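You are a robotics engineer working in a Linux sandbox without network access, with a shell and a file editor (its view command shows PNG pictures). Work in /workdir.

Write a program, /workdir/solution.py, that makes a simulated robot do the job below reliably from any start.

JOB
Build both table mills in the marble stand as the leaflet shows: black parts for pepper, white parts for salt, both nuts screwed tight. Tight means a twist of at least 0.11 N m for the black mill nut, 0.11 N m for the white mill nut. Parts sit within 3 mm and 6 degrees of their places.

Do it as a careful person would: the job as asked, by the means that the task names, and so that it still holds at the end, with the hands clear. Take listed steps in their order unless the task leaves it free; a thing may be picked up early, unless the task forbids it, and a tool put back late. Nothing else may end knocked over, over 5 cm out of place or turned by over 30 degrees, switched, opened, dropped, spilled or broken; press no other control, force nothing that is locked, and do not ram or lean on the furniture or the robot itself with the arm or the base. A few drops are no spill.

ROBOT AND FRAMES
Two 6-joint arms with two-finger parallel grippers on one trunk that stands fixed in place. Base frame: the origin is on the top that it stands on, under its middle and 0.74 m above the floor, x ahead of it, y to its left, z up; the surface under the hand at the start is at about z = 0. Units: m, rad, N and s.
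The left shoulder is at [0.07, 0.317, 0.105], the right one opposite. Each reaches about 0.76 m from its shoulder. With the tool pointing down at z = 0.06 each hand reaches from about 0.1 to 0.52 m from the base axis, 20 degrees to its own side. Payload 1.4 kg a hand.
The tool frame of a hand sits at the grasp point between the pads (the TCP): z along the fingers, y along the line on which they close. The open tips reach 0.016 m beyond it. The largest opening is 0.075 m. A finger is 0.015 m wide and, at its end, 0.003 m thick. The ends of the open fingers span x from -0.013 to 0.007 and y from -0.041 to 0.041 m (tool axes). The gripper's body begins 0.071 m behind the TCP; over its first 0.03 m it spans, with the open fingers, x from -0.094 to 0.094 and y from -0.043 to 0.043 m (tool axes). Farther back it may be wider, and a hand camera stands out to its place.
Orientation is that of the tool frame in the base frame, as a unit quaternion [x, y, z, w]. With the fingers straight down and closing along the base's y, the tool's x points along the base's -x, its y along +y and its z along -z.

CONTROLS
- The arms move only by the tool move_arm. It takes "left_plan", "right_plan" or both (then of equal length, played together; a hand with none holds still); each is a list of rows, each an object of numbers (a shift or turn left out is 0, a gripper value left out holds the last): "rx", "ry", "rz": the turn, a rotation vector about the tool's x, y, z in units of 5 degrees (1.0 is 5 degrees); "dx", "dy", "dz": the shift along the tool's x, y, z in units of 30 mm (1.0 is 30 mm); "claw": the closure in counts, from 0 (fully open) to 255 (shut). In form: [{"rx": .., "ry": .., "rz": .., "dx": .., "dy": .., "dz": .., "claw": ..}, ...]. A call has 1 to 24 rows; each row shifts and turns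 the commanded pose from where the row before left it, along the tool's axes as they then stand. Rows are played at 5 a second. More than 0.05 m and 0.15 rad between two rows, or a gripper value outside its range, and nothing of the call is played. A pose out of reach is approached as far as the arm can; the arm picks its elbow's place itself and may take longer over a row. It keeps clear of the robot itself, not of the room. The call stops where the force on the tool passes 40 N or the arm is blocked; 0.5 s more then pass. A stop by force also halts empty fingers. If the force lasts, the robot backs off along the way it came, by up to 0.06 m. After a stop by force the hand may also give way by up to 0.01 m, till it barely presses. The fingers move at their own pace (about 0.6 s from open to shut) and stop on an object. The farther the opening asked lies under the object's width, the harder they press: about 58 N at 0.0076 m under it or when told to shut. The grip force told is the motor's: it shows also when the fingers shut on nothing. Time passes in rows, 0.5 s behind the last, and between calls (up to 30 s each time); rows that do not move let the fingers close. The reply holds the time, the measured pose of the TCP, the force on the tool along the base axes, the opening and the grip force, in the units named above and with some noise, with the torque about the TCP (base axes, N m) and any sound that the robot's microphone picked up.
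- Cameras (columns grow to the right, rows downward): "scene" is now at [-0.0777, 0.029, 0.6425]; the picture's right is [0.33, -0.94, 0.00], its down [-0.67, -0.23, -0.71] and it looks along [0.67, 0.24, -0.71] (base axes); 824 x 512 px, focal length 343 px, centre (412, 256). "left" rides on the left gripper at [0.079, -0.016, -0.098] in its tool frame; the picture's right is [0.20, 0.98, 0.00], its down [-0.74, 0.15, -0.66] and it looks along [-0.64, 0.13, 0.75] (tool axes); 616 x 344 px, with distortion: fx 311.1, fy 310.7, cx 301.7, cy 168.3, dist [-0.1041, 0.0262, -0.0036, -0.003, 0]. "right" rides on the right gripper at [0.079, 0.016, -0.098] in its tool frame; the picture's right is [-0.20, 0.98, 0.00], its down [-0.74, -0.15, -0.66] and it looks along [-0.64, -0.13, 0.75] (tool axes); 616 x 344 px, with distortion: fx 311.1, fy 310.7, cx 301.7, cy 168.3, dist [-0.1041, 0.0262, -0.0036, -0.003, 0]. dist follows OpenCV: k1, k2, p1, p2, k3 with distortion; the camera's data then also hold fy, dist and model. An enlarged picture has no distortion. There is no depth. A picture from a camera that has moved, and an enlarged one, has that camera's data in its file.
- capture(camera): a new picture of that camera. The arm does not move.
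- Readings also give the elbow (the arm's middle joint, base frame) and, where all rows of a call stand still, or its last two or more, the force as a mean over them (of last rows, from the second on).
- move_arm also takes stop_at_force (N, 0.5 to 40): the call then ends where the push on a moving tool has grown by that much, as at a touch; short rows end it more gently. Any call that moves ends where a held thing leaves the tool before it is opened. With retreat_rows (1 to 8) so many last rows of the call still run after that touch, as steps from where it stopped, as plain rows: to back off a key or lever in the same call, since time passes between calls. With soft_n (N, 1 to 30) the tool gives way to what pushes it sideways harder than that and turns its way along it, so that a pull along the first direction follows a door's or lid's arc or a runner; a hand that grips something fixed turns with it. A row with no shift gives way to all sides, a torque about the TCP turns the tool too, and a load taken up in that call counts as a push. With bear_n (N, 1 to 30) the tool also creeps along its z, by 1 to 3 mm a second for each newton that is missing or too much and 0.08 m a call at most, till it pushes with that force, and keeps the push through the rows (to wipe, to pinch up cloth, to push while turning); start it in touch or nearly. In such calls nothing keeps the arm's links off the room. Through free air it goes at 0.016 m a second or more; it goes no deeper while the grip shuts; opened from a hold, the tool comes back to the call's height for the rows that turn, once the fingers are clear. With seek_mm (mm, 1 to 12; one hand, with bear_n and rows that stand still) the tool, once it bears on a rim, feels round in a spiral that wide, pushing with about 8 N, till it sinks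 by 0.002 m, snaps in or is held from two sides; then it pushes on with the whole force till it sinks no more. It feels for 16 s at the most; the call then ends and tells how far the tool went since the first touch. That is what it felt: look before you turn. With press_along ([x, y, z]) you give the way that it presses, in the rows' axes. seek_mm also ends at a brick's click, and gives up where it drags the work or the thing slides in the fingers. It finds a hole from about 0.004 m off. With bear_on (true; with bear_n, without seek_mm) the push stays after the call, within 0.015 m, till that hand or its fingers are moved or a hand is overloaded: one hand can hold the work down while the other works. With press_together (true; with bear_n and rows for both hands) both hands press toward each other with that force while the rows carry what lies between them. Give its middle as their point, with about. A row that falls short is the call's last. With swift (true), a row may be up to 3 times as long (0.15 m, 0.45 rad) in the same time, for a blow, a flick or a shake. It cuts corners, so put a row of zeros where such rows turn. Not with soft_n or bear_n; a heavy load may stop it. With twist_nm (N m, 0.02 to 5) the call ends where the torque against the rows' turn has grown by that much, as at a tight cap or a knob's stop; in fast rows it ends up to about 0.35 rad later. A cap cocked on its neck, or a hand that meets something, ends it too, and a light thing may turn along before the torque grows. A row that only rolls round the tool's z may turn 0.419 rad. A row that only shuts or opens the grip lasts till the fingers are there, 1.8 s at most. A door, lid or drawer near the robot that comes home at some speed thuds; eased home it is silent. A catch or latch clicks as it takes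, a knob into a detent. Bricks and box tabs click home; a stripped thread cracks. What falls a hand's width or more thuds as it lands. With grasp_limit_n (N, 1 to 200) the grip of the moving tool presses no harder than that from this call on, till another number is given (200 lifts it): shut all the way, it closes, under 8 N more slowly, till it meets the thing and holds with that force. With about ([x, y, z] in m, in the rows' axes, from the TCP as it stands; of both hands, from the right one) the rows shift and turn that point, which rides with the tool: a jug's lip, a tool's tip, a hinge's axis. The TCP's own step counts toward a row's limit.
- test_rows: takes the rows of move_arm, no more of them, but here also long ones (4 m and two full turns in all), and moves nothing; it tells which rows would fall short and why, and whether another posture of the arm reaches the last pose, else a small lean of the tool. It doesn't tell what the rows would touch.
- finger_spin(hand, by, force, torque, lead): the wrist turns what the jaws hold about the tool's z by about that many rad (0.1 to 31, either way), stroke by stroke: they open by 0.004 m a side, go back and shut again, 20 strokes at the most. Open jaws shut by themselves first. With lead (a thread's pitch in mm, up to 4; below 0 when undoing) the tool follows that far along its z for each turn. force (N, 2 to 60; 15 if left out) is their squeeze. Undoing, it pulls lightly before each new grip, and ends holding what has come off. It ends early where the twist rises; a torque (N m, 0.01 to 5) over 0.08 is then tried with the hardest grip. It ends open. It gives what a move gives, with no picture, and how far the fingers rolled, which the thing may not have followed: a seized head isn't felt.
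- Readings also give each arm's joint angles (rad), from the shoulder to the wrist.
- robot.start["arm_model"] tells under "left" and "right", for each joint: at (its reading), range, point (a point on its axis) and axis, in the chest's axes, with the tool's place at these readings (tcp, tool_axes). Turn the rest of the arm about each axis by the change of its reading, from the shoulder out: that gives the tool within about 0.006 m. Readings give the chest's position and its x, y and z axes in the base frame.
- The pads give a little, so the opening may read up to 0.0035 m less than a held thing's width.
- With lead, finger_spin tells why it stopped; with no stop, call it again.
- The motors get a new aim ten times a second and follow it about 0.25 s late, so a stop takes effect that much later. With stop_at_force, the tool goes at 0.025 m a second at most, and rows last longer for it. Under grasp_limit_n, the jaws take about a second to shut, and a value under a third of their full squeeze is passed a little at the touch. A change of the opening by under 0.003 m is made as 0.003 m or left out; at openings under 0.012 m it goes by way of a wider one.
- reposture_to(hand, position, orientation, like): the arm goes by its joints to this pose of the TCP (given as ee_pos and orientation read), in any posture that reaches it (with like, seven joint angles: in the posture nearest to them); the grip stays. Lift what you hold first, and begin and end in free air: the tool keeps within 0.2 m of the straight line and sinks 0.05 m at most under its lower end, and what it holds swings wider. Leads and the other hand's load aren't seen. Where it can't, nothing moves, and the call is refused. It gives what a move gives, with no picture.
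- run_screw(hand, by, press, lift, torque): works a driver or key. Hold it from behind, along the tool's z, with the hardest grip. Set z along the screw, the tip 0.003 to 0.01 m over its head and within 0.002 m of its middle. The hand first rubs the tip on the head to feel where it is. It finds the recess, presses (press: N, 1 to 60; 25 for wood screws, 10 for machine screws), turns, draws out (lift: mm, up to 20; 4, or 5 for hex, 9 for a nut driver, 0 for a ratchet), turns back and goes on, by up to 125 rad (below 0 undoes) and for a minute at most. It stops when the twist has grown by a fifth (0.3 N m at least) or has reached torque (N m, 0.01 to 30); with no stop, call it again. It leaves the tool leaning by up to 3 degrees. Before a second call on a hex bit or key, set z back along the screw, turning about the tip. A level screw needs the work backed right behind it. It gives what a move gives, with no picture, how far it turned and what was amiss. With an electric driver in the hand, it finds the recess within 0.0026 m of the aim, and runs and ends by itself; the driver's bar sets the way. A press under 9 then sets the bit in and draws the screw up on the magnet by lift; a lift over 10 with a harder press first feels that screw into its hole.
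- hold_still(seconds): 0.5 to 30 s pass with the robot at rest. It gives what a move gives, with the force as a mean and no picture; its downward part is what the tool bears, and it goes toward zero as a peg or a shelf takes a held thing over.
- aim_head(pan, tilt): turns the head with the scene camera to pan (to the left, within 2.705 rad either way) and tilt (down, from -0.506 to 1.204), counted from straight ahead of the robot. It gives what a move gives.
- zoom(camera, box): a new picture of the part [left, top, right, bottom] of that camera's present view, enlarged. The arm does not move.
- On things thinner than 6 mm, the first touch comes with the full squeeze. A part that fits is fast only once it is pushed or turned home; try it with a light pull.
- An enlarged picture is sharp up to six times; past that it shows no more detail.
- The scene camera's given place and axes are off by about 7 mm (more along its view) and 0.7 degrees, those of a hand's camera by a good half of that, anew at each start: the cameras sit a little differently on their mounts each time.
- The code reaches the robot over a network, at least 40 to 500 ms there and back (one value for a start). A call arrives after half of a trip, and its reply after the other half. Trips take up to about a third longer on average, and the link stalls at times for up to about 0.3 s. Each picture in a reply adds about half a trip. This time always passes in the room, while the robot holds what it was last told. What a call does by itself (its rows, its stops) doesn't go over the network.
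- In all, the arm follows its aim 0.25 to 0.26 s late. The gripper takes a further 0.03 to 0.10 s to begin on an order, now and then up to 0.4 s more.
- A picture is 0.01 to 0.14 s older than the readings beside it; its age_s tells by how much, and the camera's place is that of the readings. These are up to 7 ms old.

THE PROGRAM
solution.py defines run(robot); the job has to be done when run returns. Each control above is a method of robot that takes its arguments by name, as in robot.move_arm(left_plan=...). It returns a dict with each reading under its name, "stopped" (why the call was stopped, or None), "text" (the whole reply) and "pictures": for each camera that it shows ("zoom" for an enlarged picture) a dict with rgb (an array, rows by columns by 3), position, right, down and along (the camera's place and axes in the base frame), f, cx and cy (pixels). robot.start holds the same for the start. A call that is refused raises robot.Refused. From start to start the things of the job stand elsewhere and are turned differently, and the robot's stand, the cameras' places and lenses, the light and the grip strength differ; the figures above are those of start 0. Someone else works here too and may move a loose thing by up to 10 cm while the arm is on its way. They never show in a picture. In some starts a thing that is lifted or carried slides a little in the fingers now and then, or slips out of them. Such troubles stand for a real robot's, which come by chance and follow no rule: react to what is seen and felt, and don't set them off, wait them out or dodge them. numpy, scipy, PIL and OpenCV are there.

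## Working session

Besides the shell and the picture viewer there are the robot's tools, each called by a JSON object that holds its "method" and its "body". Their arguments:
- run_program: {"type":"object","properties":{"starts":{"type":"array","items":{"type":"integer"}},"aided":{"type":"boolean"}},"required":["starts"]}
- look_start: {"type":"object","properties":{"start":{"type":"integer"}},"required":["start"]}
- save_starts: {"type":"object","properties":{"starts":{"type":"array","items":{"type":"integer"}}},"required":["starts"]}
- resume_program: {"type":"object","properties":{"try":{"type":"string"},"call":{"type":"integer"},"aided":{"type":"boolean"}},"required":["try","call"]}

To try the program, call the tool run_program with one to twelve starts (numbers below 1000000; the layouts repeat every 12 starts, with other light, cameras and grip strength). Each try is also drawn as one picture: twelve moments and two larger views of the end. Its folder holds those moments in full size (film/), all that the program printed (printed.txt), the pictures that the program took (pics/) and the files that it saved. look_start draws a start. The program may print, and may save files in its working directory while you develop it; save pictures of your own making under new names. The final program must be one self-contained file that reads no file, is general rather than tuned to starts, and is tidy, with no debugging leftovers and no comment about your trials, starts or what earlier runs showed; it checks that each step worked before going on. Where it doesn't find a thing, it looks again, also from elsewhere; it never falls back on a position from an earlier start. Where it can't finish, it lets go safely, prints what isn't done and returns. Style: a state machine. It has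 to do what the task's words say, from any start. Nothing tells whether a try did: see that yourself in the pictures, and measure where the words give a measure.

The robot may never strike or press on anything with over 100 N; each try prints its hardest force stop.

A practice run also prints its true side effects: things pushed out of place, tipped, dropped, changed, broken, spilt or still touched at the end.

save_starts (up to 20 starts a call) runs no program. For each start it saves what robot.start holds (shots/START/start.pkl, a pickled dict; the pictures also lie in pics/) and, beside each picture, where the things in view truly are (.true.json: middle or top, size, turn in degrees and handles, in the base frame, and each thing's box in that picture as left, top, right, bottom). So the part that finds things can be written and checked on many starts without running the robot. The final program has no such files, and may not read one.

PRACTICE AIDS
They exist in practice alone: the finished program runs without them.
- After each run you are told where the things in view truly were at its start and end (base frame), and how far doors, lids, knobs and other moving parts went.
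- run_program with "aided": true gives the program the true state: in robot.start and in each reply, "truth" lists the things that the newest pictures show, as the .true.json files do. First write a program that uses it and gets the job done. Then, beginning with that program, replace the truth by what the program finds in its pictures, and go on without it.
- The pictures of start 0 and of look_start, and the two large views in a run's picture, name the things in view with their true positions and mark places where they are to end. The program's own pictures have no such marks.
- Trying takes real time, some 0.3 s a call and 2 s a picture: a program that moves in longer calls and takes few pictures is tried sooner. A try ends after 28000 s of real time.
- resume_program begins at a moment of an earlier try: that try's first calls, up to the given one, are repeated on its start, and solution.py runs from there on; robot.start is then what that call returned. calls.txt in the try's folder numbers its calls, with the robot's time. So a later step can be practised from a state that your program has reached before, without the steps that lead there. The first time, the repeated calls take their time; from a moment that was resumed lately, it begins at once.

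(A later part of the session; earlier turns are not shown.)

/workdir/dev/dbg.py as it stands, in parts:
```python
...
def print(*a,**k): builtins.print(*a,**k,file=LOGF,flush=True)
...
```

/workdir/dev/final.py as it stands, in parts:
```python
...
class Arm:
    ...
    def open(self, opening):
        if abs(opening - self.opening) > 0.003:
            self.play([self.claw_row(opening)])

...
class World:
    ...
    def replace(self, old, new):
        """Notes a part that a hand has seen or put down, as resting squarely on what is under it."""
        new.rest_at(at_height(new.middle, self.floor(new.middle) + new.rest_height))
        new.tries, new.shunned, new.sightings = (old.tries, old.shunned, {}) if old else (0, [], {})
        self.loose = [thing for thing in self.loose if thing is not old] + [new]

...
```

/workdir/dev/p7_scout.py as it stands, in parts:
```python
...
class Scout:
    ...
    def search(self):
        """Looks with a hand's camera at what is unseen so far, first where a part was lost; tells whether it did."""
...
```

View /tmp/b.png

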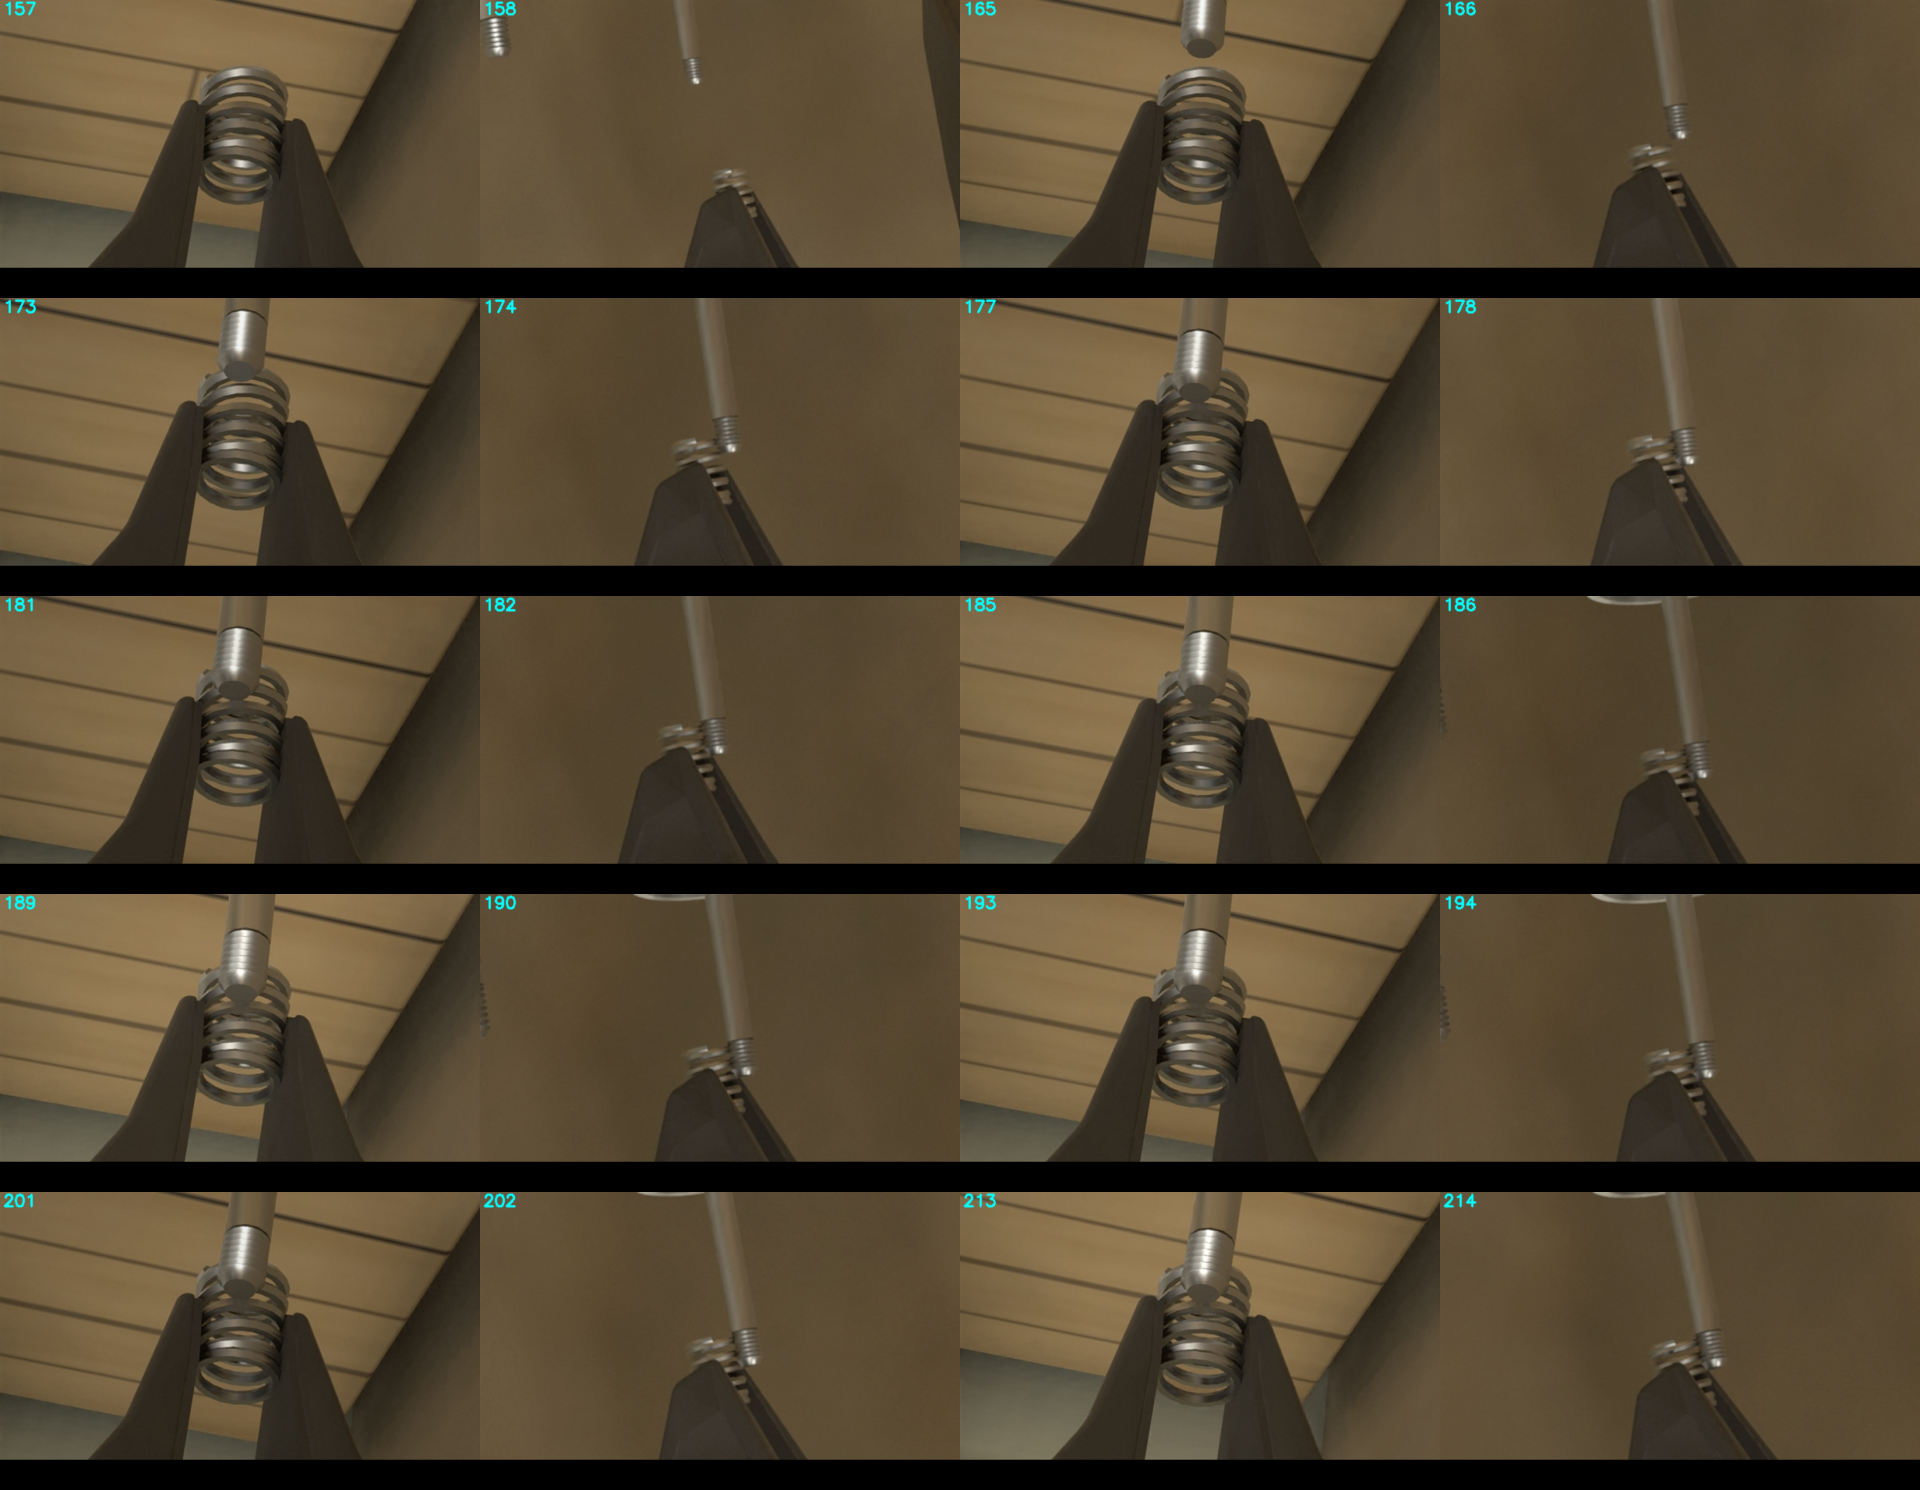

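View /tmp/a.png

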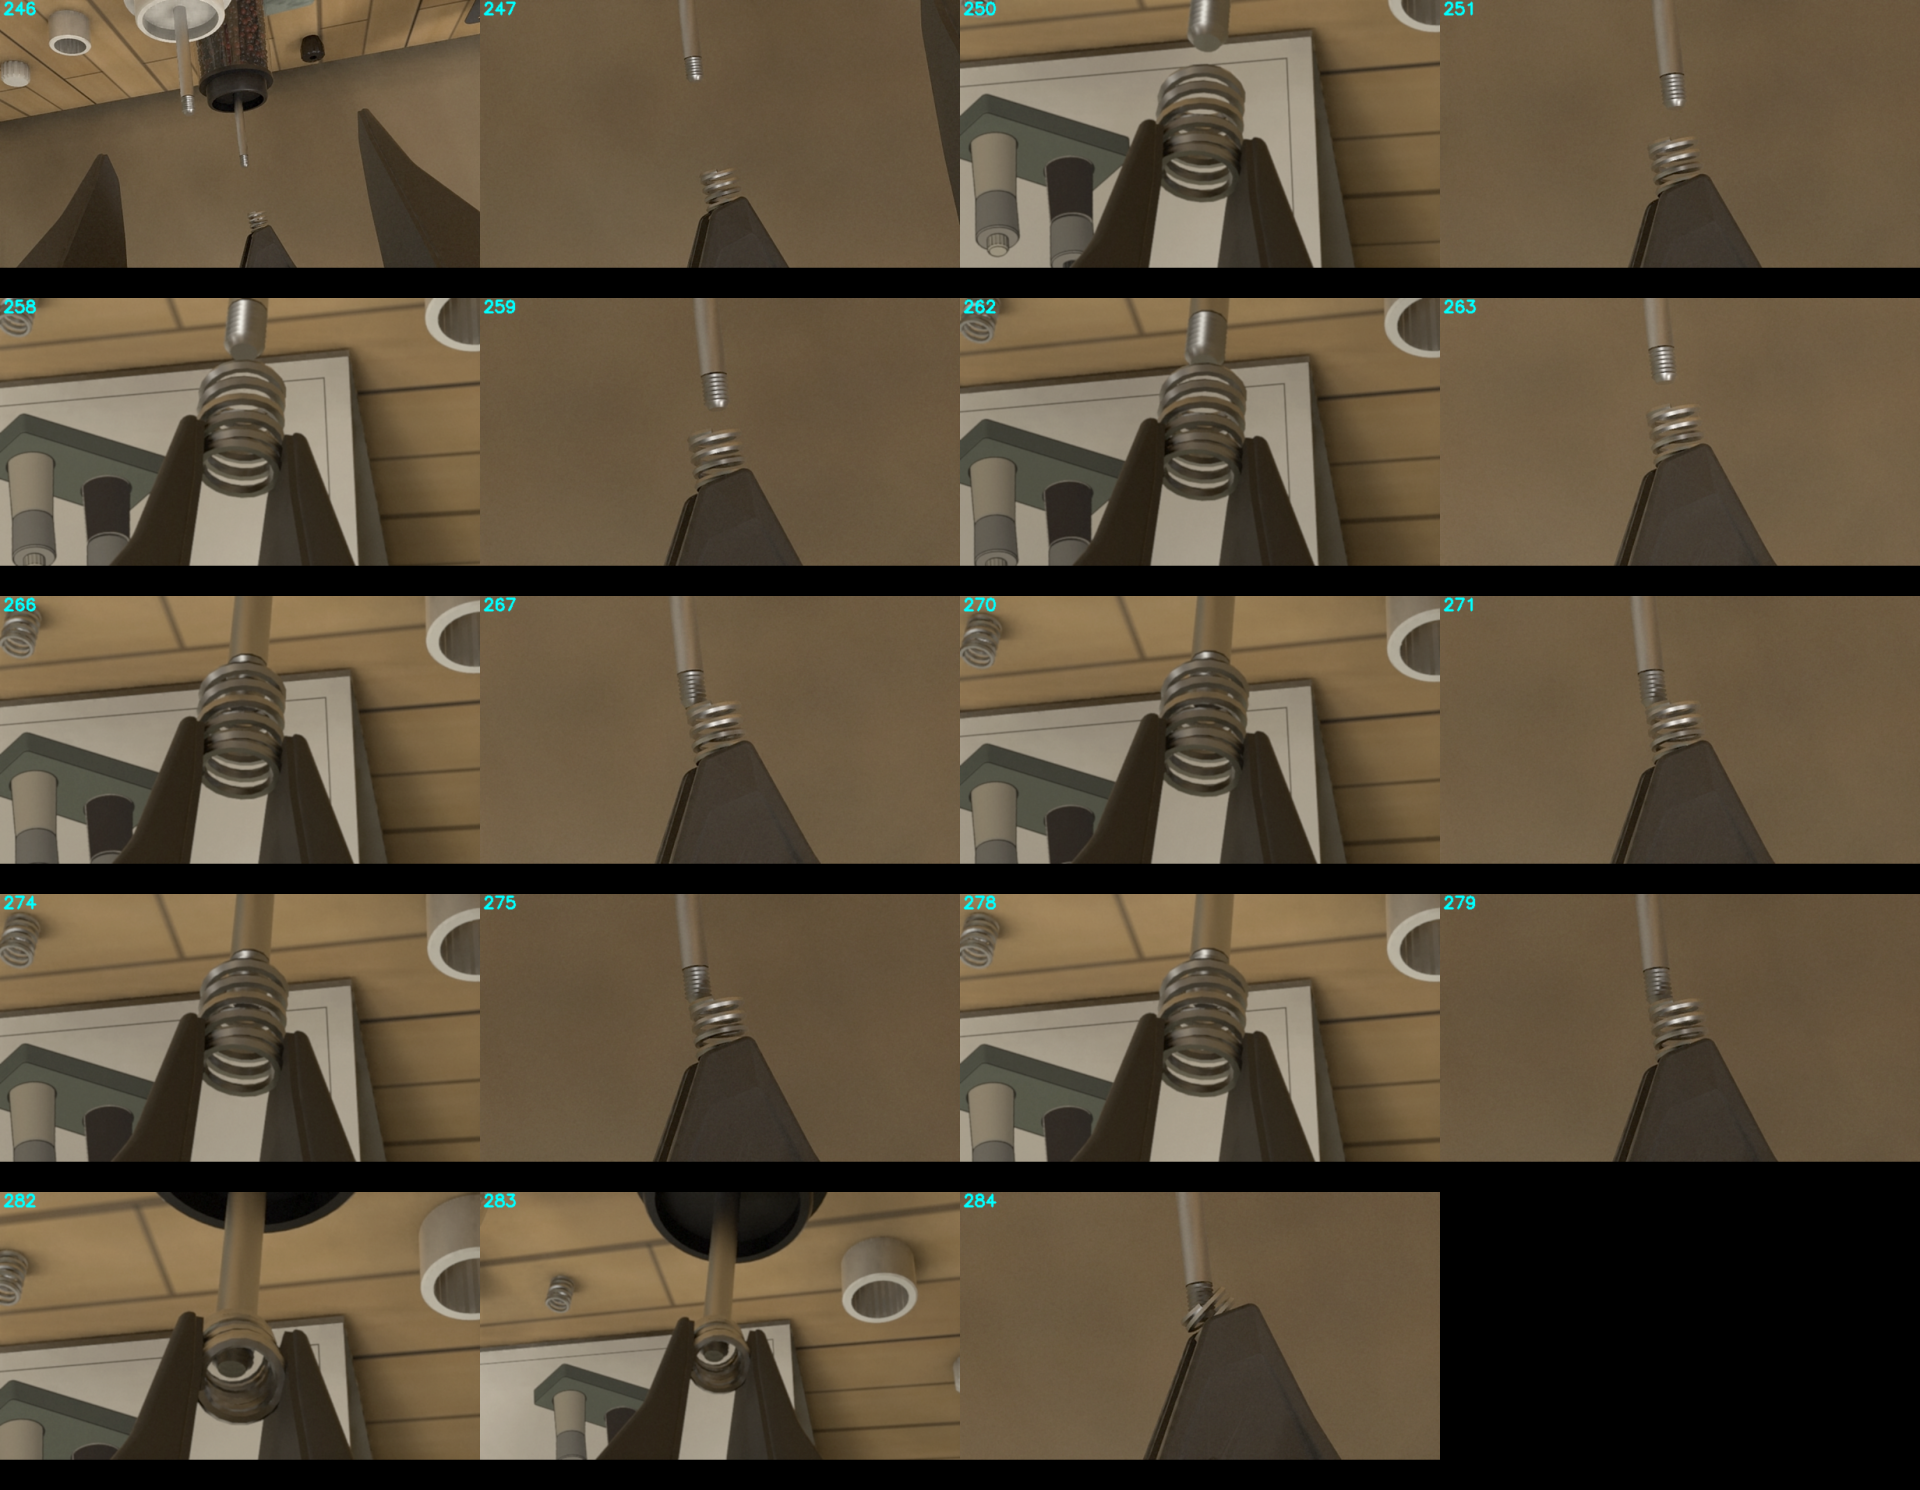

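```bash
cd /workdir/dev; cat > t62.py <<'E'
"""gauge errors by kind from aided logs"""
import glob,re,numpy as np,sys,collections
E=collections.defaultdict(list)
for f in sorted(sum((glob.glob(f'/workdir/runs/{k}_*/log.txt') for k in sys.argv[2:]),[])):
    kind=None; held=False
    for l in open(f):
        m=re.search(r'\] PICK \w+ \w+ (\w+)',l)
        if m: kind=m.group(1)
        if '] DELIVER' in l or '] FIT_IN' in l: held=True
        if '] CHECK' in l or '] SCREW' in l: held=False
        m=re.match(r'\s+(\d+) G \[([^\]]*)\] (\S+) true \[([^\]]*)\] (.*)',l)
        if m and held:
            g=np.array(m.group(2).split(),float); t=np.array(m.group(4).split(),float)
            if len(t)>=3: E[kind].append((np.hypot(*(g-t[:3])[:2]),f.split('/')[-2],re.sub(r'\s+',' ',l)))
for k,v in E.items():
    e=np.array([x[0] for x in v]); print(k,len(e),'med %.1f p90 %.1f p99 %.1f'%tuple(np.percentile(e,(50,90,99))),'>2.5:',(e>2.5).sum())
for e,r,l in E[sys.argv[1]]:
    if e>2.5: print(r,f'{e:.1f}',l.replace('[ ','[').replace(' ]',']')[:190])
E
python t62.py spring 034 036 039 041 044 045; grep -n "^SPRING_END" -B2 -A3 p2_vision.py; grep -n "^class Fit" -A128 p2_vision.py
```

```text
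jar 354 med 0.9 p90 2.2 p99 17.0 >2.5: 33
spring 432 med 0.9 p90 7.3 p99 117.5 >2.5: 87
ring 643 med 0.6 p90 1.6 p99 8.1 >2.5: 48
cone 316 med 0.8 p90 1.4 p99 2.5 >2.5: 4
crown 403 med 0.7 p90 1.4 p99 2.8 >2.5: 8
nut 327 med 0.8 p90 1.7 p99 2.9 >2.5: 7
034_start37 2.6  292 G [1.8 0.9 92.] 3.0 true [0. -1. 96. 0. 0.] l[0.3 -0.2 96.]0.72/0.77 r[0.8 1.2 91.]0.73/0.72 
034_start42 6.8  226 G [-2.5 0. 171.9] 3.4 true [-9. -2. 177. 3. 0.] l[-2.5 0. 171.9]0.74/0.65 r nopart e[-1.7 -0.6 175.8] 
034_start42 7.1  229 G [-2.3 0.2 171.9] 3.5 true [-9. -2. 177. 3. 0.] l[-2.3 0.2 171.9]0.76/0.63 r nopart e[-2.5 0. 171.9] 
034_start42 3.9  239 G [-5.4 -0.5 174.4] 3.8 true [-9. -2. 177. 3. 0.] l[-2.6 -0.1 172.2]0.75/0.61 r nopart s[-8. -1.3 177.5]0.85/0.65 h0.56[-10.7 -1. 179.6] e[-2.2 0.2 171.9] 
034_start42 2.5  274 G [2.2 1.2 143.7] 0.7 true [0. 0. 142. 3. 0.] l[2.8 1.5 144.1]0.60/0.66 r[0.9 2.3 141.9]0.82/0.47 h0.61[7.3 2.8 136.5] s[3.6 1.4 140.3]0.85/0.63 h0.51[5.5 1.1 138.4] e[1.8 1.1 143.7] 
034_start42 3.0  279 G [1.7 0.4 144.7] 1.6 true [-1. -1. 142. 3. 0.] l[1.6 0.6 146.1]0.55/0.63 r[0.6 1.3 142.7]0.78/0.49 h0.61[7.7 2.1 137.7] s[2.7 0.4 141.1]0.87/0.60 h0.49[1.6 0.6 146.1] e[2.1 0.3 144.2] 
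036_start39 9.1  205 G [-9.9 -2.8 149.4] 1.2 true [-1. -1. 141. 2. 0.] l[-6.3 -2.1 149.3]0.47/0.64 e[-8.8 -1.3 143.5] 
036_start39 2.6  223 G [-0.2 0.4 149.8] 0.7 true [2. -1. 148. 2. 3.] l[5.1 1.6 148.6]0.66/0.65 r[-1.6 0.9 147.4]0.92/0.63 h0.70[2. 1.4 145.1] e[6.6 1. 150.2] 
036_start39 3.2  235 G [-2. -1. 149.5] 1.8 true [1. -2. 148. 2. 3.] l[2.8 0.2 148.2]0.70/0.69 r[-3.1 -0.7 147.6]0.94/0.60 h0.74[0.6 -0.1 145.5] e[-0.7 0.8 149.4] 
036_start39 2.8  239 G [-1.1 0. 149.5] 0.8 true [-3. -2. 152. 3. 0.] l[-7.3 -3. 158.1]0.50/0.61 r[-3.1 0.3 146.]0.88/0.71 h0.67[0.3 0.8 143.7] e[-9.2 -2.4 153.] 
036_start39 2.9  243 G [-0. 1.1 151.1] 0.7 true [-2. -1. 154. 3. 0.] l[3.2 1.3 153.]0.73/0.67 r[-2.7 1. 146.9]0.78/0.73 h0.69[0.9 1.8 144.7] e[-0.8 1.7 152.2] 
036_start39 2.9  247 G [-0.6 2.7 151.9] 0.7 true [-3. 1. 156. 3. 0.] l[3. 2.9 153.7]0.73/0.64 r[-3.1 2.7 147.9]0.86/0.74 h0.68[1. 3.6 145.7] e[-0.6 2.8 152.4] 
036_start39 3.1  267 G [5.1 -1.8 145.2] 2.3 true [8. -3. 147. 4. 4.] l[9.6 -0.7 144.4]0.70/0.56 r[3.2 -1.7 142.2]0.81/0.46 h0.72[6.9 -0.9 138.3] e[10. -0.7 144.] 
036_start39 2.9  279 G [6.4 -1.4 146.3] 3.2 true [4. -3. 148. 4. 0.] l[6.8 -1.7 148.4]0.77/0.64 r[3.3 -2.1 140.8]0.78/0.52 h0.68[3.7 -2.1 140.6] e[3.9 -1.7 146.6] 
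036_start39 4.2  287 G [3.1 -3.1 148.1] 0.8 true [-1. -4. 147. 8. 4.] l[4.9 -2.7 147.8]0.75/0.65 r[1.9 -4.1 146.9]0.56/0.53 h0.65[2.4 -3.9 144.7] e[-0.3 -1.6 150.1] 
036_start39 5.2  291 G [4.2 -2.8 146.7] 1.3 true [-1. -3. 147. 7. 4.] l[4.9 -2.9 147.6]0.74/0.64 r[2. -4. 143.9]0.57/0.47 h0.63[3.1 -3.6 143.3] e[2.2 -2. 148.3] 
036_start39 6.0  295 G [4. -2.7 146.9] 1.3 true [-2. -2. 148. 7. 5.] l[5.1 -2.6 147.4]0.76/0.67 r[1.7 -3.9 144.]0.48/0.52 h0.63[2.6 -3.5 143.4] e[2.7 -1.9 146.9] 
036_start39 7.1  299 G [4.1 -2.6 146.7] 1.0 true [-3. -2. 148. 6. 5.] l[5.1 -2.6 147.6]0.75/0.63 r[2. -3.7 143.9]0.57/0.53 h0.62[2.6 -3.5 143.2] e[2.6 -2.4 147.1] 
036_start39 6.4  303 G [3.4 -2.7 147.2] 3.7 true [-3. -2. 148. 4. 5.] l[4.6 -2.6 147.9]0.75/0.64 r[1.4 -3.7 144.2]0.55/0.49 h0.63[1.9 -3.5 143.9] e[3.9 -1.4 146.3] 
036_start39 5.9  307 G [3.7 -2.6 146.9] 2.2 true [-2. -1. 148. 6. 4.] l[4.7 -2.5 147.7]0.75/0.63 r[1.6 -3.5 144.]0.48/0.52 h0.65[2.4 -3.3 143.9] e[5.7 -2.1 146.4] 
036_start39 3.8  311 G [3.4 -2.7 147.5] 2.3 true [0. -1. 148. 6. 4.] l[4.7 -2.5 147.8]0.74/0.64 r[1.9 -3.5 145.7]0.56/0.51 h0.66[2.5 -3.2 143.5] e[4.5 -2.3 146.5] 
036_start39 77.5  367 G [0.9 -2.6 146.5] 2.6 true [75. 20. -12. 0. 0.] l[1.3 -2.9 146.1]0.75/0.42 r nopart 
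036_start39 76.6  369 G [1.7 -2.4 145.6] 2.8 true [75. 20. -12. 0. 0.] l[5.2 -1.5 142.2]0.75/0.43 r nopart 
036_start39 78.7  405 G [-2.7 7.3 145.1] 2.6 true [75. 20. -12. 0. 0.] l[-4.9 7.5 147.3]0.74/0.46 r nopart 
036_start39 76.9  442 G [-0.2 4. 157.5] 2.4 true [75. 20. -12. 0. 0.] l[4.6 6. 153.1]0.75/0.44 r nopart 
036_start39 82.1  477 G [-5.1 1.9 90.4] 4.0 true [75. 20. -12. 0. 0.] l nopart r[-6.3 1.3 90.8]0.80/0.47 
036_start39 78.3  479 G [-1. 1.1 144.4] 3.0 true [75. 20. -12. 0. 0.] l[-3.8 0.3 147.3]0.78/0.46 r nopart 
036_start39 77.6  481 G [-0.3 1.3 143.4] 2.9 true [75. 20. -12. 0. 0.] l[-1. 1.2 144.4]0.77/0.46 r nopart 
036_start39 77.0  515 G [-0.3 3.8 156.2] 2.6 true [75. 20. -12. 0. 0.] l[3.9 5.6 152.4]0.74/0.44 r nopart 
036_start50 3.6  445 G [3. 2. 91.7] 2.6 true [0. 0. 96. 0. 0.] l[1.7 0.5 95.5]0.78/0.76 r[2.3 2.6 90.7]0.77/0.70 
036_start54 5.7  282 G [0.6 2.3 173.1] 2.8 true [-5. 1. 177. 2. 0.] l[0.6 2.3 173.1]0.77/0.67 r nopart e[0.6 1.5 174.7] 
036_start54 8.3  308 G [-0.1 -8.3 141.3] 0.6 true [0. 0. 96. 0. 0.] l[-2. -9.3 142.6]0.79/0.46 r nopart 
036_start56 3.6  191 G [2.5 1.4 175.2] 0.7 true [-1. 2. 177. 6. 0.] l[2.5 1.4 175.2]0.71/0.66 r nopart e[1.1 -0. 172.9] 
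036_start56 2.9  194 G [1.9 2. 175.5] 0.8 true [-1. 2. 177. 6. 0.] l[1.9 2. 175.5]0.69/0.65 r nopart e[2.5 1.4 175.2] 
039_start61 7.3  292 G [7.1 0.7 138.8] 4.7 true [0. -1. 143. 6. 0.] l[6.9 0.7 138.2]0.83/0.61 r nopart e[1.6 -0.4 143.4] 
039_start61 3.7  308 G [6.7 0.3 147.3] 5.4 true [3. 0. 147. 7. 5.] l[8.6 0.7 145.8]0.71/0.72 r nopart e[6.2 0.9 145.8] 
039_start61 2.6  316 G [1.6 0.3 141.8] 1.1 true [-1. 0. 142. 4. 0.] l[1.4 0.2 141.9]0.82/0.65 r[1.6 -0.2 141.8]0.80/0.50 h0.80[0.1 -0.4 138.6] e[-2.6 -0.7 143.8] 
039_start66 2.8  258 G [-0.2 3.7 176.7] 2.0 true [-3. 4. 176. 2. 0.] l[0.9 3.7 175.]0.63/0.59 r[0.4 3.9 177.5]0.80/0.63 h0.75[4.2 3.6 173.] e[1.5 1.7 174.1] 
039_start66 3.4  262 G [-1.7 1.2 158.6] 1.1 true [-5. 2. 158. 1. 0.] l[-0.4 1.1 157.4]0.68/0.58 r[-1.5 1.5 159.]0.78/0.49 h0.72[1.7 1.2 154.5] e[-2.3 1.5 158.9] 
039_start66 3.1  266 G [-0.9 0.8 154.8] 1.2 true [-4. 1. 154. 2. 0.] l[0.4 0.7 153.6]0.70/0.64 r[-0.7 1.4 155.2]0.70/0.41 h0.68[2.8 1.1 150.9] e[-1.1 0.6 155.2] 
039_start66 4.7  270 G [1.7 0.5 151.1] 1.1 true [-3. 1. 154. 2. 0.] l[1.5 0.6 152.8]0.69/0.60 r[-0.4 0.6 148.2]0.73/0.43 h0.53[3.2 0.3 145.1] e[-0.3 -0.2 153.7] 
039_start66 4.3  274 G [0.3 -2.5 150.7] 1.3 true [-4. -2. 154. 2. 0.] l[1.3 -2.6 151.4]0.69/0.53 r[-0.9 -2. 149.]0.69/0.50 h0.63[2.9 -2.3 145.7] e[1.7 -0.8 152.2] 
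039_start66 5.5  278 G [2.3 -1.3 151.5] 1.5 true [-3. 0. 157. 2. 0.] l[3. -1.3 153.6]0.69/0.57 r[-0.2 -1.8 148.1]0.76/0.51 h0.66[5.5 -2.3 141.9] e[0.6 -1.4 153.3] 
039_start66 4.7  282 G [-1.3 1.6 152.2] 0.3 true [-6. 2. 156. 2. 0.] l[-0.4 1.6 154.3]0.69/0.62 r nopart e[-1.3 0.6 150.3] 
039_start66 6.9  286 G [0.9 0.8 152.] 0.8 true [-6. 1. 157. 2. 0.] l[-1. 1. 155.]0.69/0.63 r[-1.8 1.3 147.8]0.78/0.40 h0.51[3.2 1. 147.5] e[-0.9 0.4 152.6] 
039_start66 6.0  290 G [-1. -0.1 143.5] 1.9 true [-7. 0. 148. 2. 0.] l[-2.5 0.1 146.3]0.69/0.63 r[-3.9 0.5 139.1]0.66/0.40 h0.52[2.2 0.1 138.6] e[-0.1 0.2 143.4] 
039_start66 8.0  295 G [0. 0.4 135.7] 51.8 true [-8. 1. 146. 19. 2.] l[-0.7 0.6 137.9]0.69/0.62 r nopart e[2.1 0.6 140.] 
039_start66 7.7  299 G [-4.4 0.6 129.2] 51.6 true [-12. 2. 140. 18. 0.] l[-5.1 0.8 131.3]0.65/0.55 r nopart e[-8.2 1.2 130.2] 
039_start66 5.6  304 G [-3.4 0.4 86.6] 0.6 true [-9. 1. 96. 0. 0.] l[-7.3 0.5 93.2]0.75/0.73 
039_start66 7.8  308 G [-1.5 3.1 137.1] 0.2 true [-9. 1. 96. 0. 0.] l[-4.1 3.3 140.1]0.71/0.46 r nopart 
039_start66 8.6  310 G [-0.6 2.9 136.3] 0.2 true [-9. 1. 96. 0. 0.] l[-1.5 3.2 137.4]0.72/0.51 r nopart 
039_start66 4.2  392 G [-7.9 -3.2 99.3] 0.4 true [-11. -6. 97. 59. 0.] l[-3.8 -4.1 95.8]0.69/0.45 r[-9.4 -3.5 99.1]0.70/0.48 
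039_start66 9.4  396 G [-1.8 -7.8 133.6] 0.6 true [-11. -6. 97. 59. 0.] l[-2.7 -8.6 134.]0.69/0.45 r nopart 
039_start66 4.9  434 G [-6.5 -0.5 95.4] 1.2 true [-10. -4. 97. 64. 0.] l[-3.7 -1.2 91.4]0.69/0.44 r[-7.6 -0.6 95.4]0.70/0.50 
039_start66 15.7  438 G [-0.4 8.4 131.] 1.2 true [-10. -4. 97. 64. 0.] l[-0.9 9.1 131.5]0.66/0.55 r nopart 
039_start66 2.5  456 G [-8.1 2.7 102.9] 3.5 true [-7. 5. 97. 67. 1.] l[-6.5 2.6 102.]0.67/0.54 r[-8.2 3.2 102.6]0.75/0.44 h0.56[-6.8 3.1 102.3] e[-7.9 2.8 102.9] 
039_start66 2.9  460 G [-7.9 5.7 92.] 1.5 true [-9. 3. 94. 90. 0.] l[-6.4 5.9 89.5]0.72/0.51 r[-8.3 6.1 92.4]0.68/0.57 
039_start66 2.7  484 G [-6.5 1.1 96.6] 1.9 true [-9. 2. 94. 90. 0.] l nopart r[-7.5 1.8 96.4]0.71/0.45 
039_start66 12.0  488 G [-1.9 -7.7 133.7] 0.5 true [-9. 2. 94. 90. 0.] l[-3.1 -8.4 134.2]0.71/0.46 r nopart 
039_start66 15.2  522 G [6. -0.5 98.5] 1.3 true [-9. 2. 94. 90. 0.] l nopart r[7.1 -0.2 98.4]0.72/0.46 
039_start66 9.3  524 G [-1.2 7. 139.8] 3.5 true [-9. 2. 94. 90. 0.] l[-6.2 7.8 145.3]0.68/0.49 r nopart 
039_start66 9.6  526 G [-0.7 6.8 131.6] 0.4 true [-9. 2. 94. 90. 0.] l[-2.6 7.8 133.5]0.70/0.43 r nopart 
039_start66 6.6  535 G [-2.5 0.7 95.9] 0.4 true [-9. 2. 94. 90. 0.] l nopart r[-3. 1. 95.9]0.73/0.48 s nopart 
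039_start66 9.2  538 G [-1.2 6.9 139.7] 3.4 true [-9. 2. 94. 90. 0.] l[-5.8 7.7 144.8]0.68/0.48 r nopart s nopart 
039_start66 9.7  541 G [-0.6 6.9 131.5] 0.3 true [-9. 2. 94. 90. 0.] l[-1.9 7.8 132.9]0.69/0.44 r nopart s nopart 
039_start66 6.9  550 G [-2.1 2.8 89.4] 0.3 true [-9. 2. 94. 90. 0.] l nopart r[-3.3 1. 90.1]0.71/0.44 s[-2.9 4.5 88.4]0.78/0.45 
039_start66 9.2  553 G [-1.2 6.9 139.6] 3.0 true [-9. 2. 94. 90. 0.] l[-6.2 7.8 145.1]0.67/0.48 r nopart s nopart 
039_start66 9.6  556 G [-0.7 6.9 131.6] 0.8 true [-9. 2. 94. 90. 0.] l[-2.4 7.8 133.4]0.69/0.44 r nopart s nopart 
039_start69 117.5  463 G [-2.7 -7.5 90.9] 0.8 true [-3. 110. 96. 0. 0.] l[-4.6 -8. 93.1]0.88/0.50 r nopart 
039_start69 118.3  476 G [-0.9 -8.3 88.8] 1.0 true [-3. 110. 96. 0. 0.] l[-3.9 -8.2 92.8]0.88/0.51 r nopart s[-0.6 -10.2 89.5]0.87/0.48 
039_start69 105.8  482 G [-2.2 4.2 136.3] 1.0 true [-3. 110. 96. 0. 0.] l nopart r nopart s[-4.8 5.3 138.2]0.87/0.47 
039_start69 117.3  524 G [-7.5 -7.2 95.4] 1.7 true [-3. 110. 96. 0. 0.] l[-4.6 -8.2 93.4]0.86/0.50 r[-9.7 -8.1 94.8]0.80/0.51 
039_start69 109.8  528 G [-2.9 0.2 132.5] 1.0 true [-3. 110. 96. 0. 0.] l nopart r[-3.7 -2.6 133.]0.99/0.43 
039_start69 107.4  568 G [0.8 2.7 99.8] 0.2 true [-3. 110. 96. 0. 0.] l[2.3 3. 97.9]0.87/0.45 r nopart 
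039_start69 107.1  581 G [1.3 3. 99.9] 0.3 true [-3. 110. 96. 0. 0.] l[1.7 3. 98.5]0.87/0.44 r[3.1 3.8 101.]0.82/0.46 s[0.3 3.7 98.6]0.87/0.47 
039_start69 116.1  623 G [-8.4 -6. 95.8] 1.1 true [-3. 110. 96. 0. 0.] l[-6. -7.5 93.4]0.87/0.47 r[-11. -6.5 95.2]0.80/0.44 
039_start69 116.7  669 G [-8.1 -6.6 95.5] 0.9 true [-3. 110. 96. 0. 0.] l[-5.1 -7.9 92.9]0.87/0.50 r[-10.3 -7.2 95.]0.80/0.50 
039_start69 117.3  717 G [-2.8 -7.3 91.5] 1.3 true [-3. 110. 96. 0. 0.] l[-3.9 -7.9 92.8]0.87/0.50 r nopart 
039_start69 118.1  730 G [-1.1 -8.1 89.1] 0.8 true [-3. 110. 96. 0. 0.] l[-4. -7.9 92.8]0.88/0.51 r nopart s[-0.4 -10.2 89.6]0.88/0.44 
039_start69 105.8  736 G [-2.3 4.2 136.4] 0.7 true [-3. 110. 96. 0. 0.] l nopart r nopart s[-4.8 5.5 138.1]0.89/0.46 
039_start69 117.5  776 G [-2.8 -7.5 91.6] 0.8 true [-3. 110. 96. 0. 0.] l[-3.9 -8.1 92.8]0.87/0.53 r nopart 
039_start69 118.4  789 G [-0.3 -8.4 86.3] 0.1 true [-3. 110. 96. 0. 0.] l[-4.3 -7.9 92.1]0.88/0.52 r[-0.5 -9.2 85.9]0.80/0.46 s[-0.5 -10.1 89.2]0.87/0.49 
039_start69 117.3  829 G [-2.6 -7.3 92.1] 1.5 true [-3. 110. 96. 0. 0.] l[-3.8 -7.9 93.4]0.85/0.51 r nopart 
039_start69 110.9  842 G [-7.7 -0.8 91.6] 2.1 true [-3. 110. 96. 0. 0.] l nopart r[-8.9 -2.6 92.]0.80/0.53 s nopart 
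039_start69 105.9  848 G [-2.2 4.1 136.4] 0.9 true [-3. 110. 96. 0. 0.] l nopart r nopart s[-4.8 5.4 138.2]0.87/0.46 
039_start69 118.2  857 G [-1.1 -8.2 89.] 0.8 true [-3. 110. 96. 0. 0.] l[-4. -8.1 92.8]0.86/0.51 r nopart s[-0.6 -10.2 89.6]0.87/0.45 
039_start69 105.8  863 G [-2.2 4.2 136.3] 0.9 true [-3. 110. 96. 0. 0.] l nopart r nopart s[-4.8 5.4 138.1]0.87/0.46 
348-JAR_BODY = drum(28, 90).topped(drum(21, 12), 0.09)
349-# Seen from the side, any coil of a spring might pass for its end: the end has no edges below it.
350:SPRING_END = Turned(SHAPES["spring"].section, [(6.2, 0.3, 6.2, 15, 1)],
351-                    [(6.15, 0.1, 1), (6.15, 1.5, 1), (6.15, 15.5, 1), (4.72, 15.8, 0.7),
352-                     (6.15, -1.7, -0.4), (6.15, -3.3, -0.4)])
353-SEATS = {"jar": 0.0, "spring": 0.096, "ring": 0.096, "cone": 0.112, "crown": 0.090, "nut": 0.140}
358:class Fit:
359-    """Lays a shape's edges onto those of a picture, starting from a guessed pose.
360-
361-    `spread` (m) and `tilt` (rad) tell how far off the guess may be: each is one size, one for each
362-    base axis, or an ellipsoid. `screens` are (shape, pose) pairs that may stand in front. `span`
363-    limits the edges that count to these heights of the shape. It tilts about its middle, or about
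364-    the height `pivot`.
365-    """
366-
367-    def __init__(self, view, shape, guess, spread, tilt=0.05, screens=(), span=None, pivot=None):
368-        self.view, self.shape, self.guess, self.span = view, shape, guess, span
369-        outline = shape.edges(guess, view.eye, shape.radius / 3)[0]
370-        outline = np.vstack([outline, guess.point(shape.corners[::3] * (1.05, 1.05, 1.0))])
371-        self.screens = [(solid, place) for solid, place in screens if solid.hides(place, outline, view.eye).any()]
372-        height = np.mean(span) if span else max(shape.height, 0) / 2
373-        self.pivot_height = height if pivot is None else pivot
374-        self.pivot, middle = guess.on_axis(self.pivot_height), guess.on_axis(height)
375-        self.pose, self.score, self.share, self.whole_weight = guess, 0.0, 0.0, 1.0
376-        self.scale = view.f / max(view.depth(middle), 0.02)
377-        self.spacing = np.clip(shape.radius * self.scale / 14, 2, 6) / self.scale
378-        spread, tilt = (size if np.ndim(size) == 2 else np.eye(3) * size for size in (spread, tilt))
379-        self.prior = np.linalg.inv(block_diag(spread @ spread, tilt @ tilt))
380-        sight = unit(middle - view.eye)
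381-        self.deeper = sight / np.sqrt(sight @ self.prior[:3, :3] @ sight)
382-        to_pixels = self.scale * (view.axes[:2] - np.outer((view.project(middle) - view.centre) / view.f, view.axes[2]))
383-        self.scatter = to_pixels @ spread @ spread @ to_pixels.T
384-
385-    def edges(self, pose):
386-        points, tangents, weights = self.shape.edges(pose, self.view.eye, self.spacing)
387-        keep = np.ones(len(points), bool)
388-        if self.span:
389-            heights = pose.local(points)[:, 2]
390-            keep &= (heights >= self.span[0]) & (heights <= self.span[1])
391-        self.whole_weight = weights[keep].clip(0).sum()
392-        for shape, place in self.screens:
393-            keep &= ~shape.hides(place, points, self.view.eye)
394-        return points[keep], tangents[keep], weights[keep]
395-
396-    def in_picture(self, points, tangents):
397-        pixels = self.view.project(points)
398-        run = unit(self.view.project(points + tangents * 1e-4) - pixels)
399-        return pixels, run[:, ::-1] * (1, -1)
400-
401-    def starts(self, guess, count):
402-        """The likeliest shifts of a guess across the line of sight."""
403-        points, tangents, weights = self.edges(guess)
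404-        reach = int(np.clip(1.25 * np.sqrt(self.scatter.diagonal().max()), 2, 130))
405-        pixels, normals = self.in_picture(points, tangents)
406-        bins = np.round(bearing(normals) / np.pi * View.BINS).astype(int) % View.BINS
407-        maps = [np.pad(m, 2 * reach + 1, constant_values=0.12) for m in self.view.edge_maps()]
408-        total = np.zeros((2 * reach + 1,) * 2, np.float32)
409-        near = self.view.holds(pixels, -2 * reach + 2)
410-        for (x, y), k, weight in zip(np.round(pixels[near] / 2).astype(int) + reach + 1, bins[near], weights[near]):
411-            total += np.float32(weight) * maps[k][y:y + 2 * reach + 1, x:x + 2 * reach + 1]
412-        shifts = 2.0 * np.stack(np.meshgrid(*[np.arange(-reach, reach + 1)] * 2), axis=-1)
413-        unlikely = np.sum(shifts @ np.linalg.inv(self.scatter) * shifts, axis=-1)
414-        total = total / max(weights[near].clip(0).sum(), 1e-6) - 0.006 * unlikely
415-        rows, columns = np.nonzero(total == ndimage.maximum_filter(total, 5))
416-        best = np.argsort(-total[rows, columns])[:count]
417-        return [guess.shifted(shifts[rows[i], columns[i]] @ self.view.axes[:2] / self.scale) for i in best]
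418-
419-    def error(self, pose):
420-        return np.r_[pose.on_axis(self.pivot_height) - self.pivot, rotvec_of(pose.R @ self.guess.R.T)]
421-
422-    def refine(self, pose, slacks=(5, 4, 3, 2.2, 1.6, 1.2, 1.0, 1.0)):
423-        """Draws the edges, round by round, to the picture's edges within a shrinking slack (px)."""
424-        for round_number, slack in enumerate(slacks):
425-            if round_number % 3 == 0:
426-                points, tangents, weights = self.edges(pose)
427-                local, runs = pose.local(points), tangents @ pose.R
428-            points = pose.point(local)
429-            pixels, normals = self.in_picture(points, runs @ pose.R.T)
430-            offsets = np.linspace(-2.5, 2.5, 21) * slack
431-            worth, strength = self.view.edge_profiles(pixels, normals, offsets, 1.6 if slack > 2 else 1.1)
432-            crest = (strength / (ndimage.maximum_filter1d(strength, int(8 / slack) * 2 + 1, axis=1) + 1e-6)) ** 6
433-            belief = worth * crest * np.exp(-0.5 * (offsets / slack) ** 2)
434-            mass = belief.sum(axis=1) + 1e-9
435-            misses = belief @ offsets / mass
436-            trust = belief.max(axis=1)
437-            trust = weights.clip(0) * self.view.holds(pixels) * trust / (trust + 0.15) / (6 * (slack ** 2 + 0.5))
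438-            pivot = pose.on_axis(self.pivot_height)
439-            pull = (self.view.f * normals @ self.view.axes[:2]
440-                    - np.sum(normals * (pixels - self.view.centre), axis=1)[:, None] * self.view.axes[2])
441-            pull /= self.view.depth(points)[:, None]
442-            J = np.c_[pull, np.cross(points - pivot, pull)]
443-            step = np.linalg.solve(J.T @ (J * trust[:, None]) + self.prior,
444-                                   1.3 * J.T @ (trust * misses) - self.prior @ self.error(pose))
445-            pose = pose.turned(step[3:], pivot).shifted(step[:3])
446-        return pose
447-
448-    def rate(self, pose):
449-        """The share of the edges that the picture bears out, and the share that is in view."""
450-        points, tangents, weights = self.edges(pose)
451-        pixels, normals = self.in_picture(points, tangents)
452-        shown = self.view.holds(pixels)
453-        weight = weights[shown].clip(0).sum()
454-        if np.sum(weights[shown] > 0) < 8:
455-            return 0.0, 0.0
456-        worth, strength = self.view.edge_profiles(pixels, normals, np.arange(-4.0, 5.0), 1.1)
457-        worth = worth[:, 3:6].max(axis=1) * (strength[:, 3:6].max(axis=1) / (strength.max(axis=1) + 1e-6)) ** 2
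458-        return max(worth[shown] @ weights[shown] / weight, 0.0), weight / self.whole_weight
459-
460-    @property
461-    def evidence(self):
462-        """The score, raised for a shape that explains much: for choosing among shapes."""
463-        explained = self.score * self.share * self.whole_weight * self.spacing
464-        return self.score * min(1.0, 0.4 + self.share) + 0.06 * np.log(explained / 0.1 + 1e-3)
465-
466-    def detail(self):
467-        """The picture's fine detail, pixel by pixel, inside the shape's outline."""
468-        inside = np.zeros(self.view.rgb.shape[:2], np.uint8)
469-        outline = cv2.convexHull(np.round(self.view.project(self.pose.point(self.shape.corners))).astype(np.int32))
470-        cv2.polylines(cv2.fillConvexPoly(inside, outline, 1), [outline], True, 1, 5)
471-        return np.r_[self.view.detail()[inside > 0], 0.0]
472-
473-    def skin(self):
474-        """Points of the shape's upper part that the picture shows."""
475-        low, high, radius = self.shape.face
476-        points = self.pose.point([p for z in np.linspace(low, high, 5) for p in circle(0, 0, z, radius)[::2]])
477-        for shape, place in self.screens:
478-            points = points[~shape.hides(place, points, self.view.eye)]
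479-        return points if len(points) else self.pose.p[None]
480-
481-    def paleness(self):
482-        """How bright the shape is in blue, against what lies around it."""
483-        around = self.pose.on_axis(self.shape.height / 4) + circle(0, 0, 0, self.shape.radius + 0.025)
484-        own, other = (self.view.sample(self.view.rgb, self.view.project(points))[:, 2]
485-                      for points in (self.skin(), around))
486-        return np.percentile(own, 70) / (np.percentile(other, 60) + 1)
```

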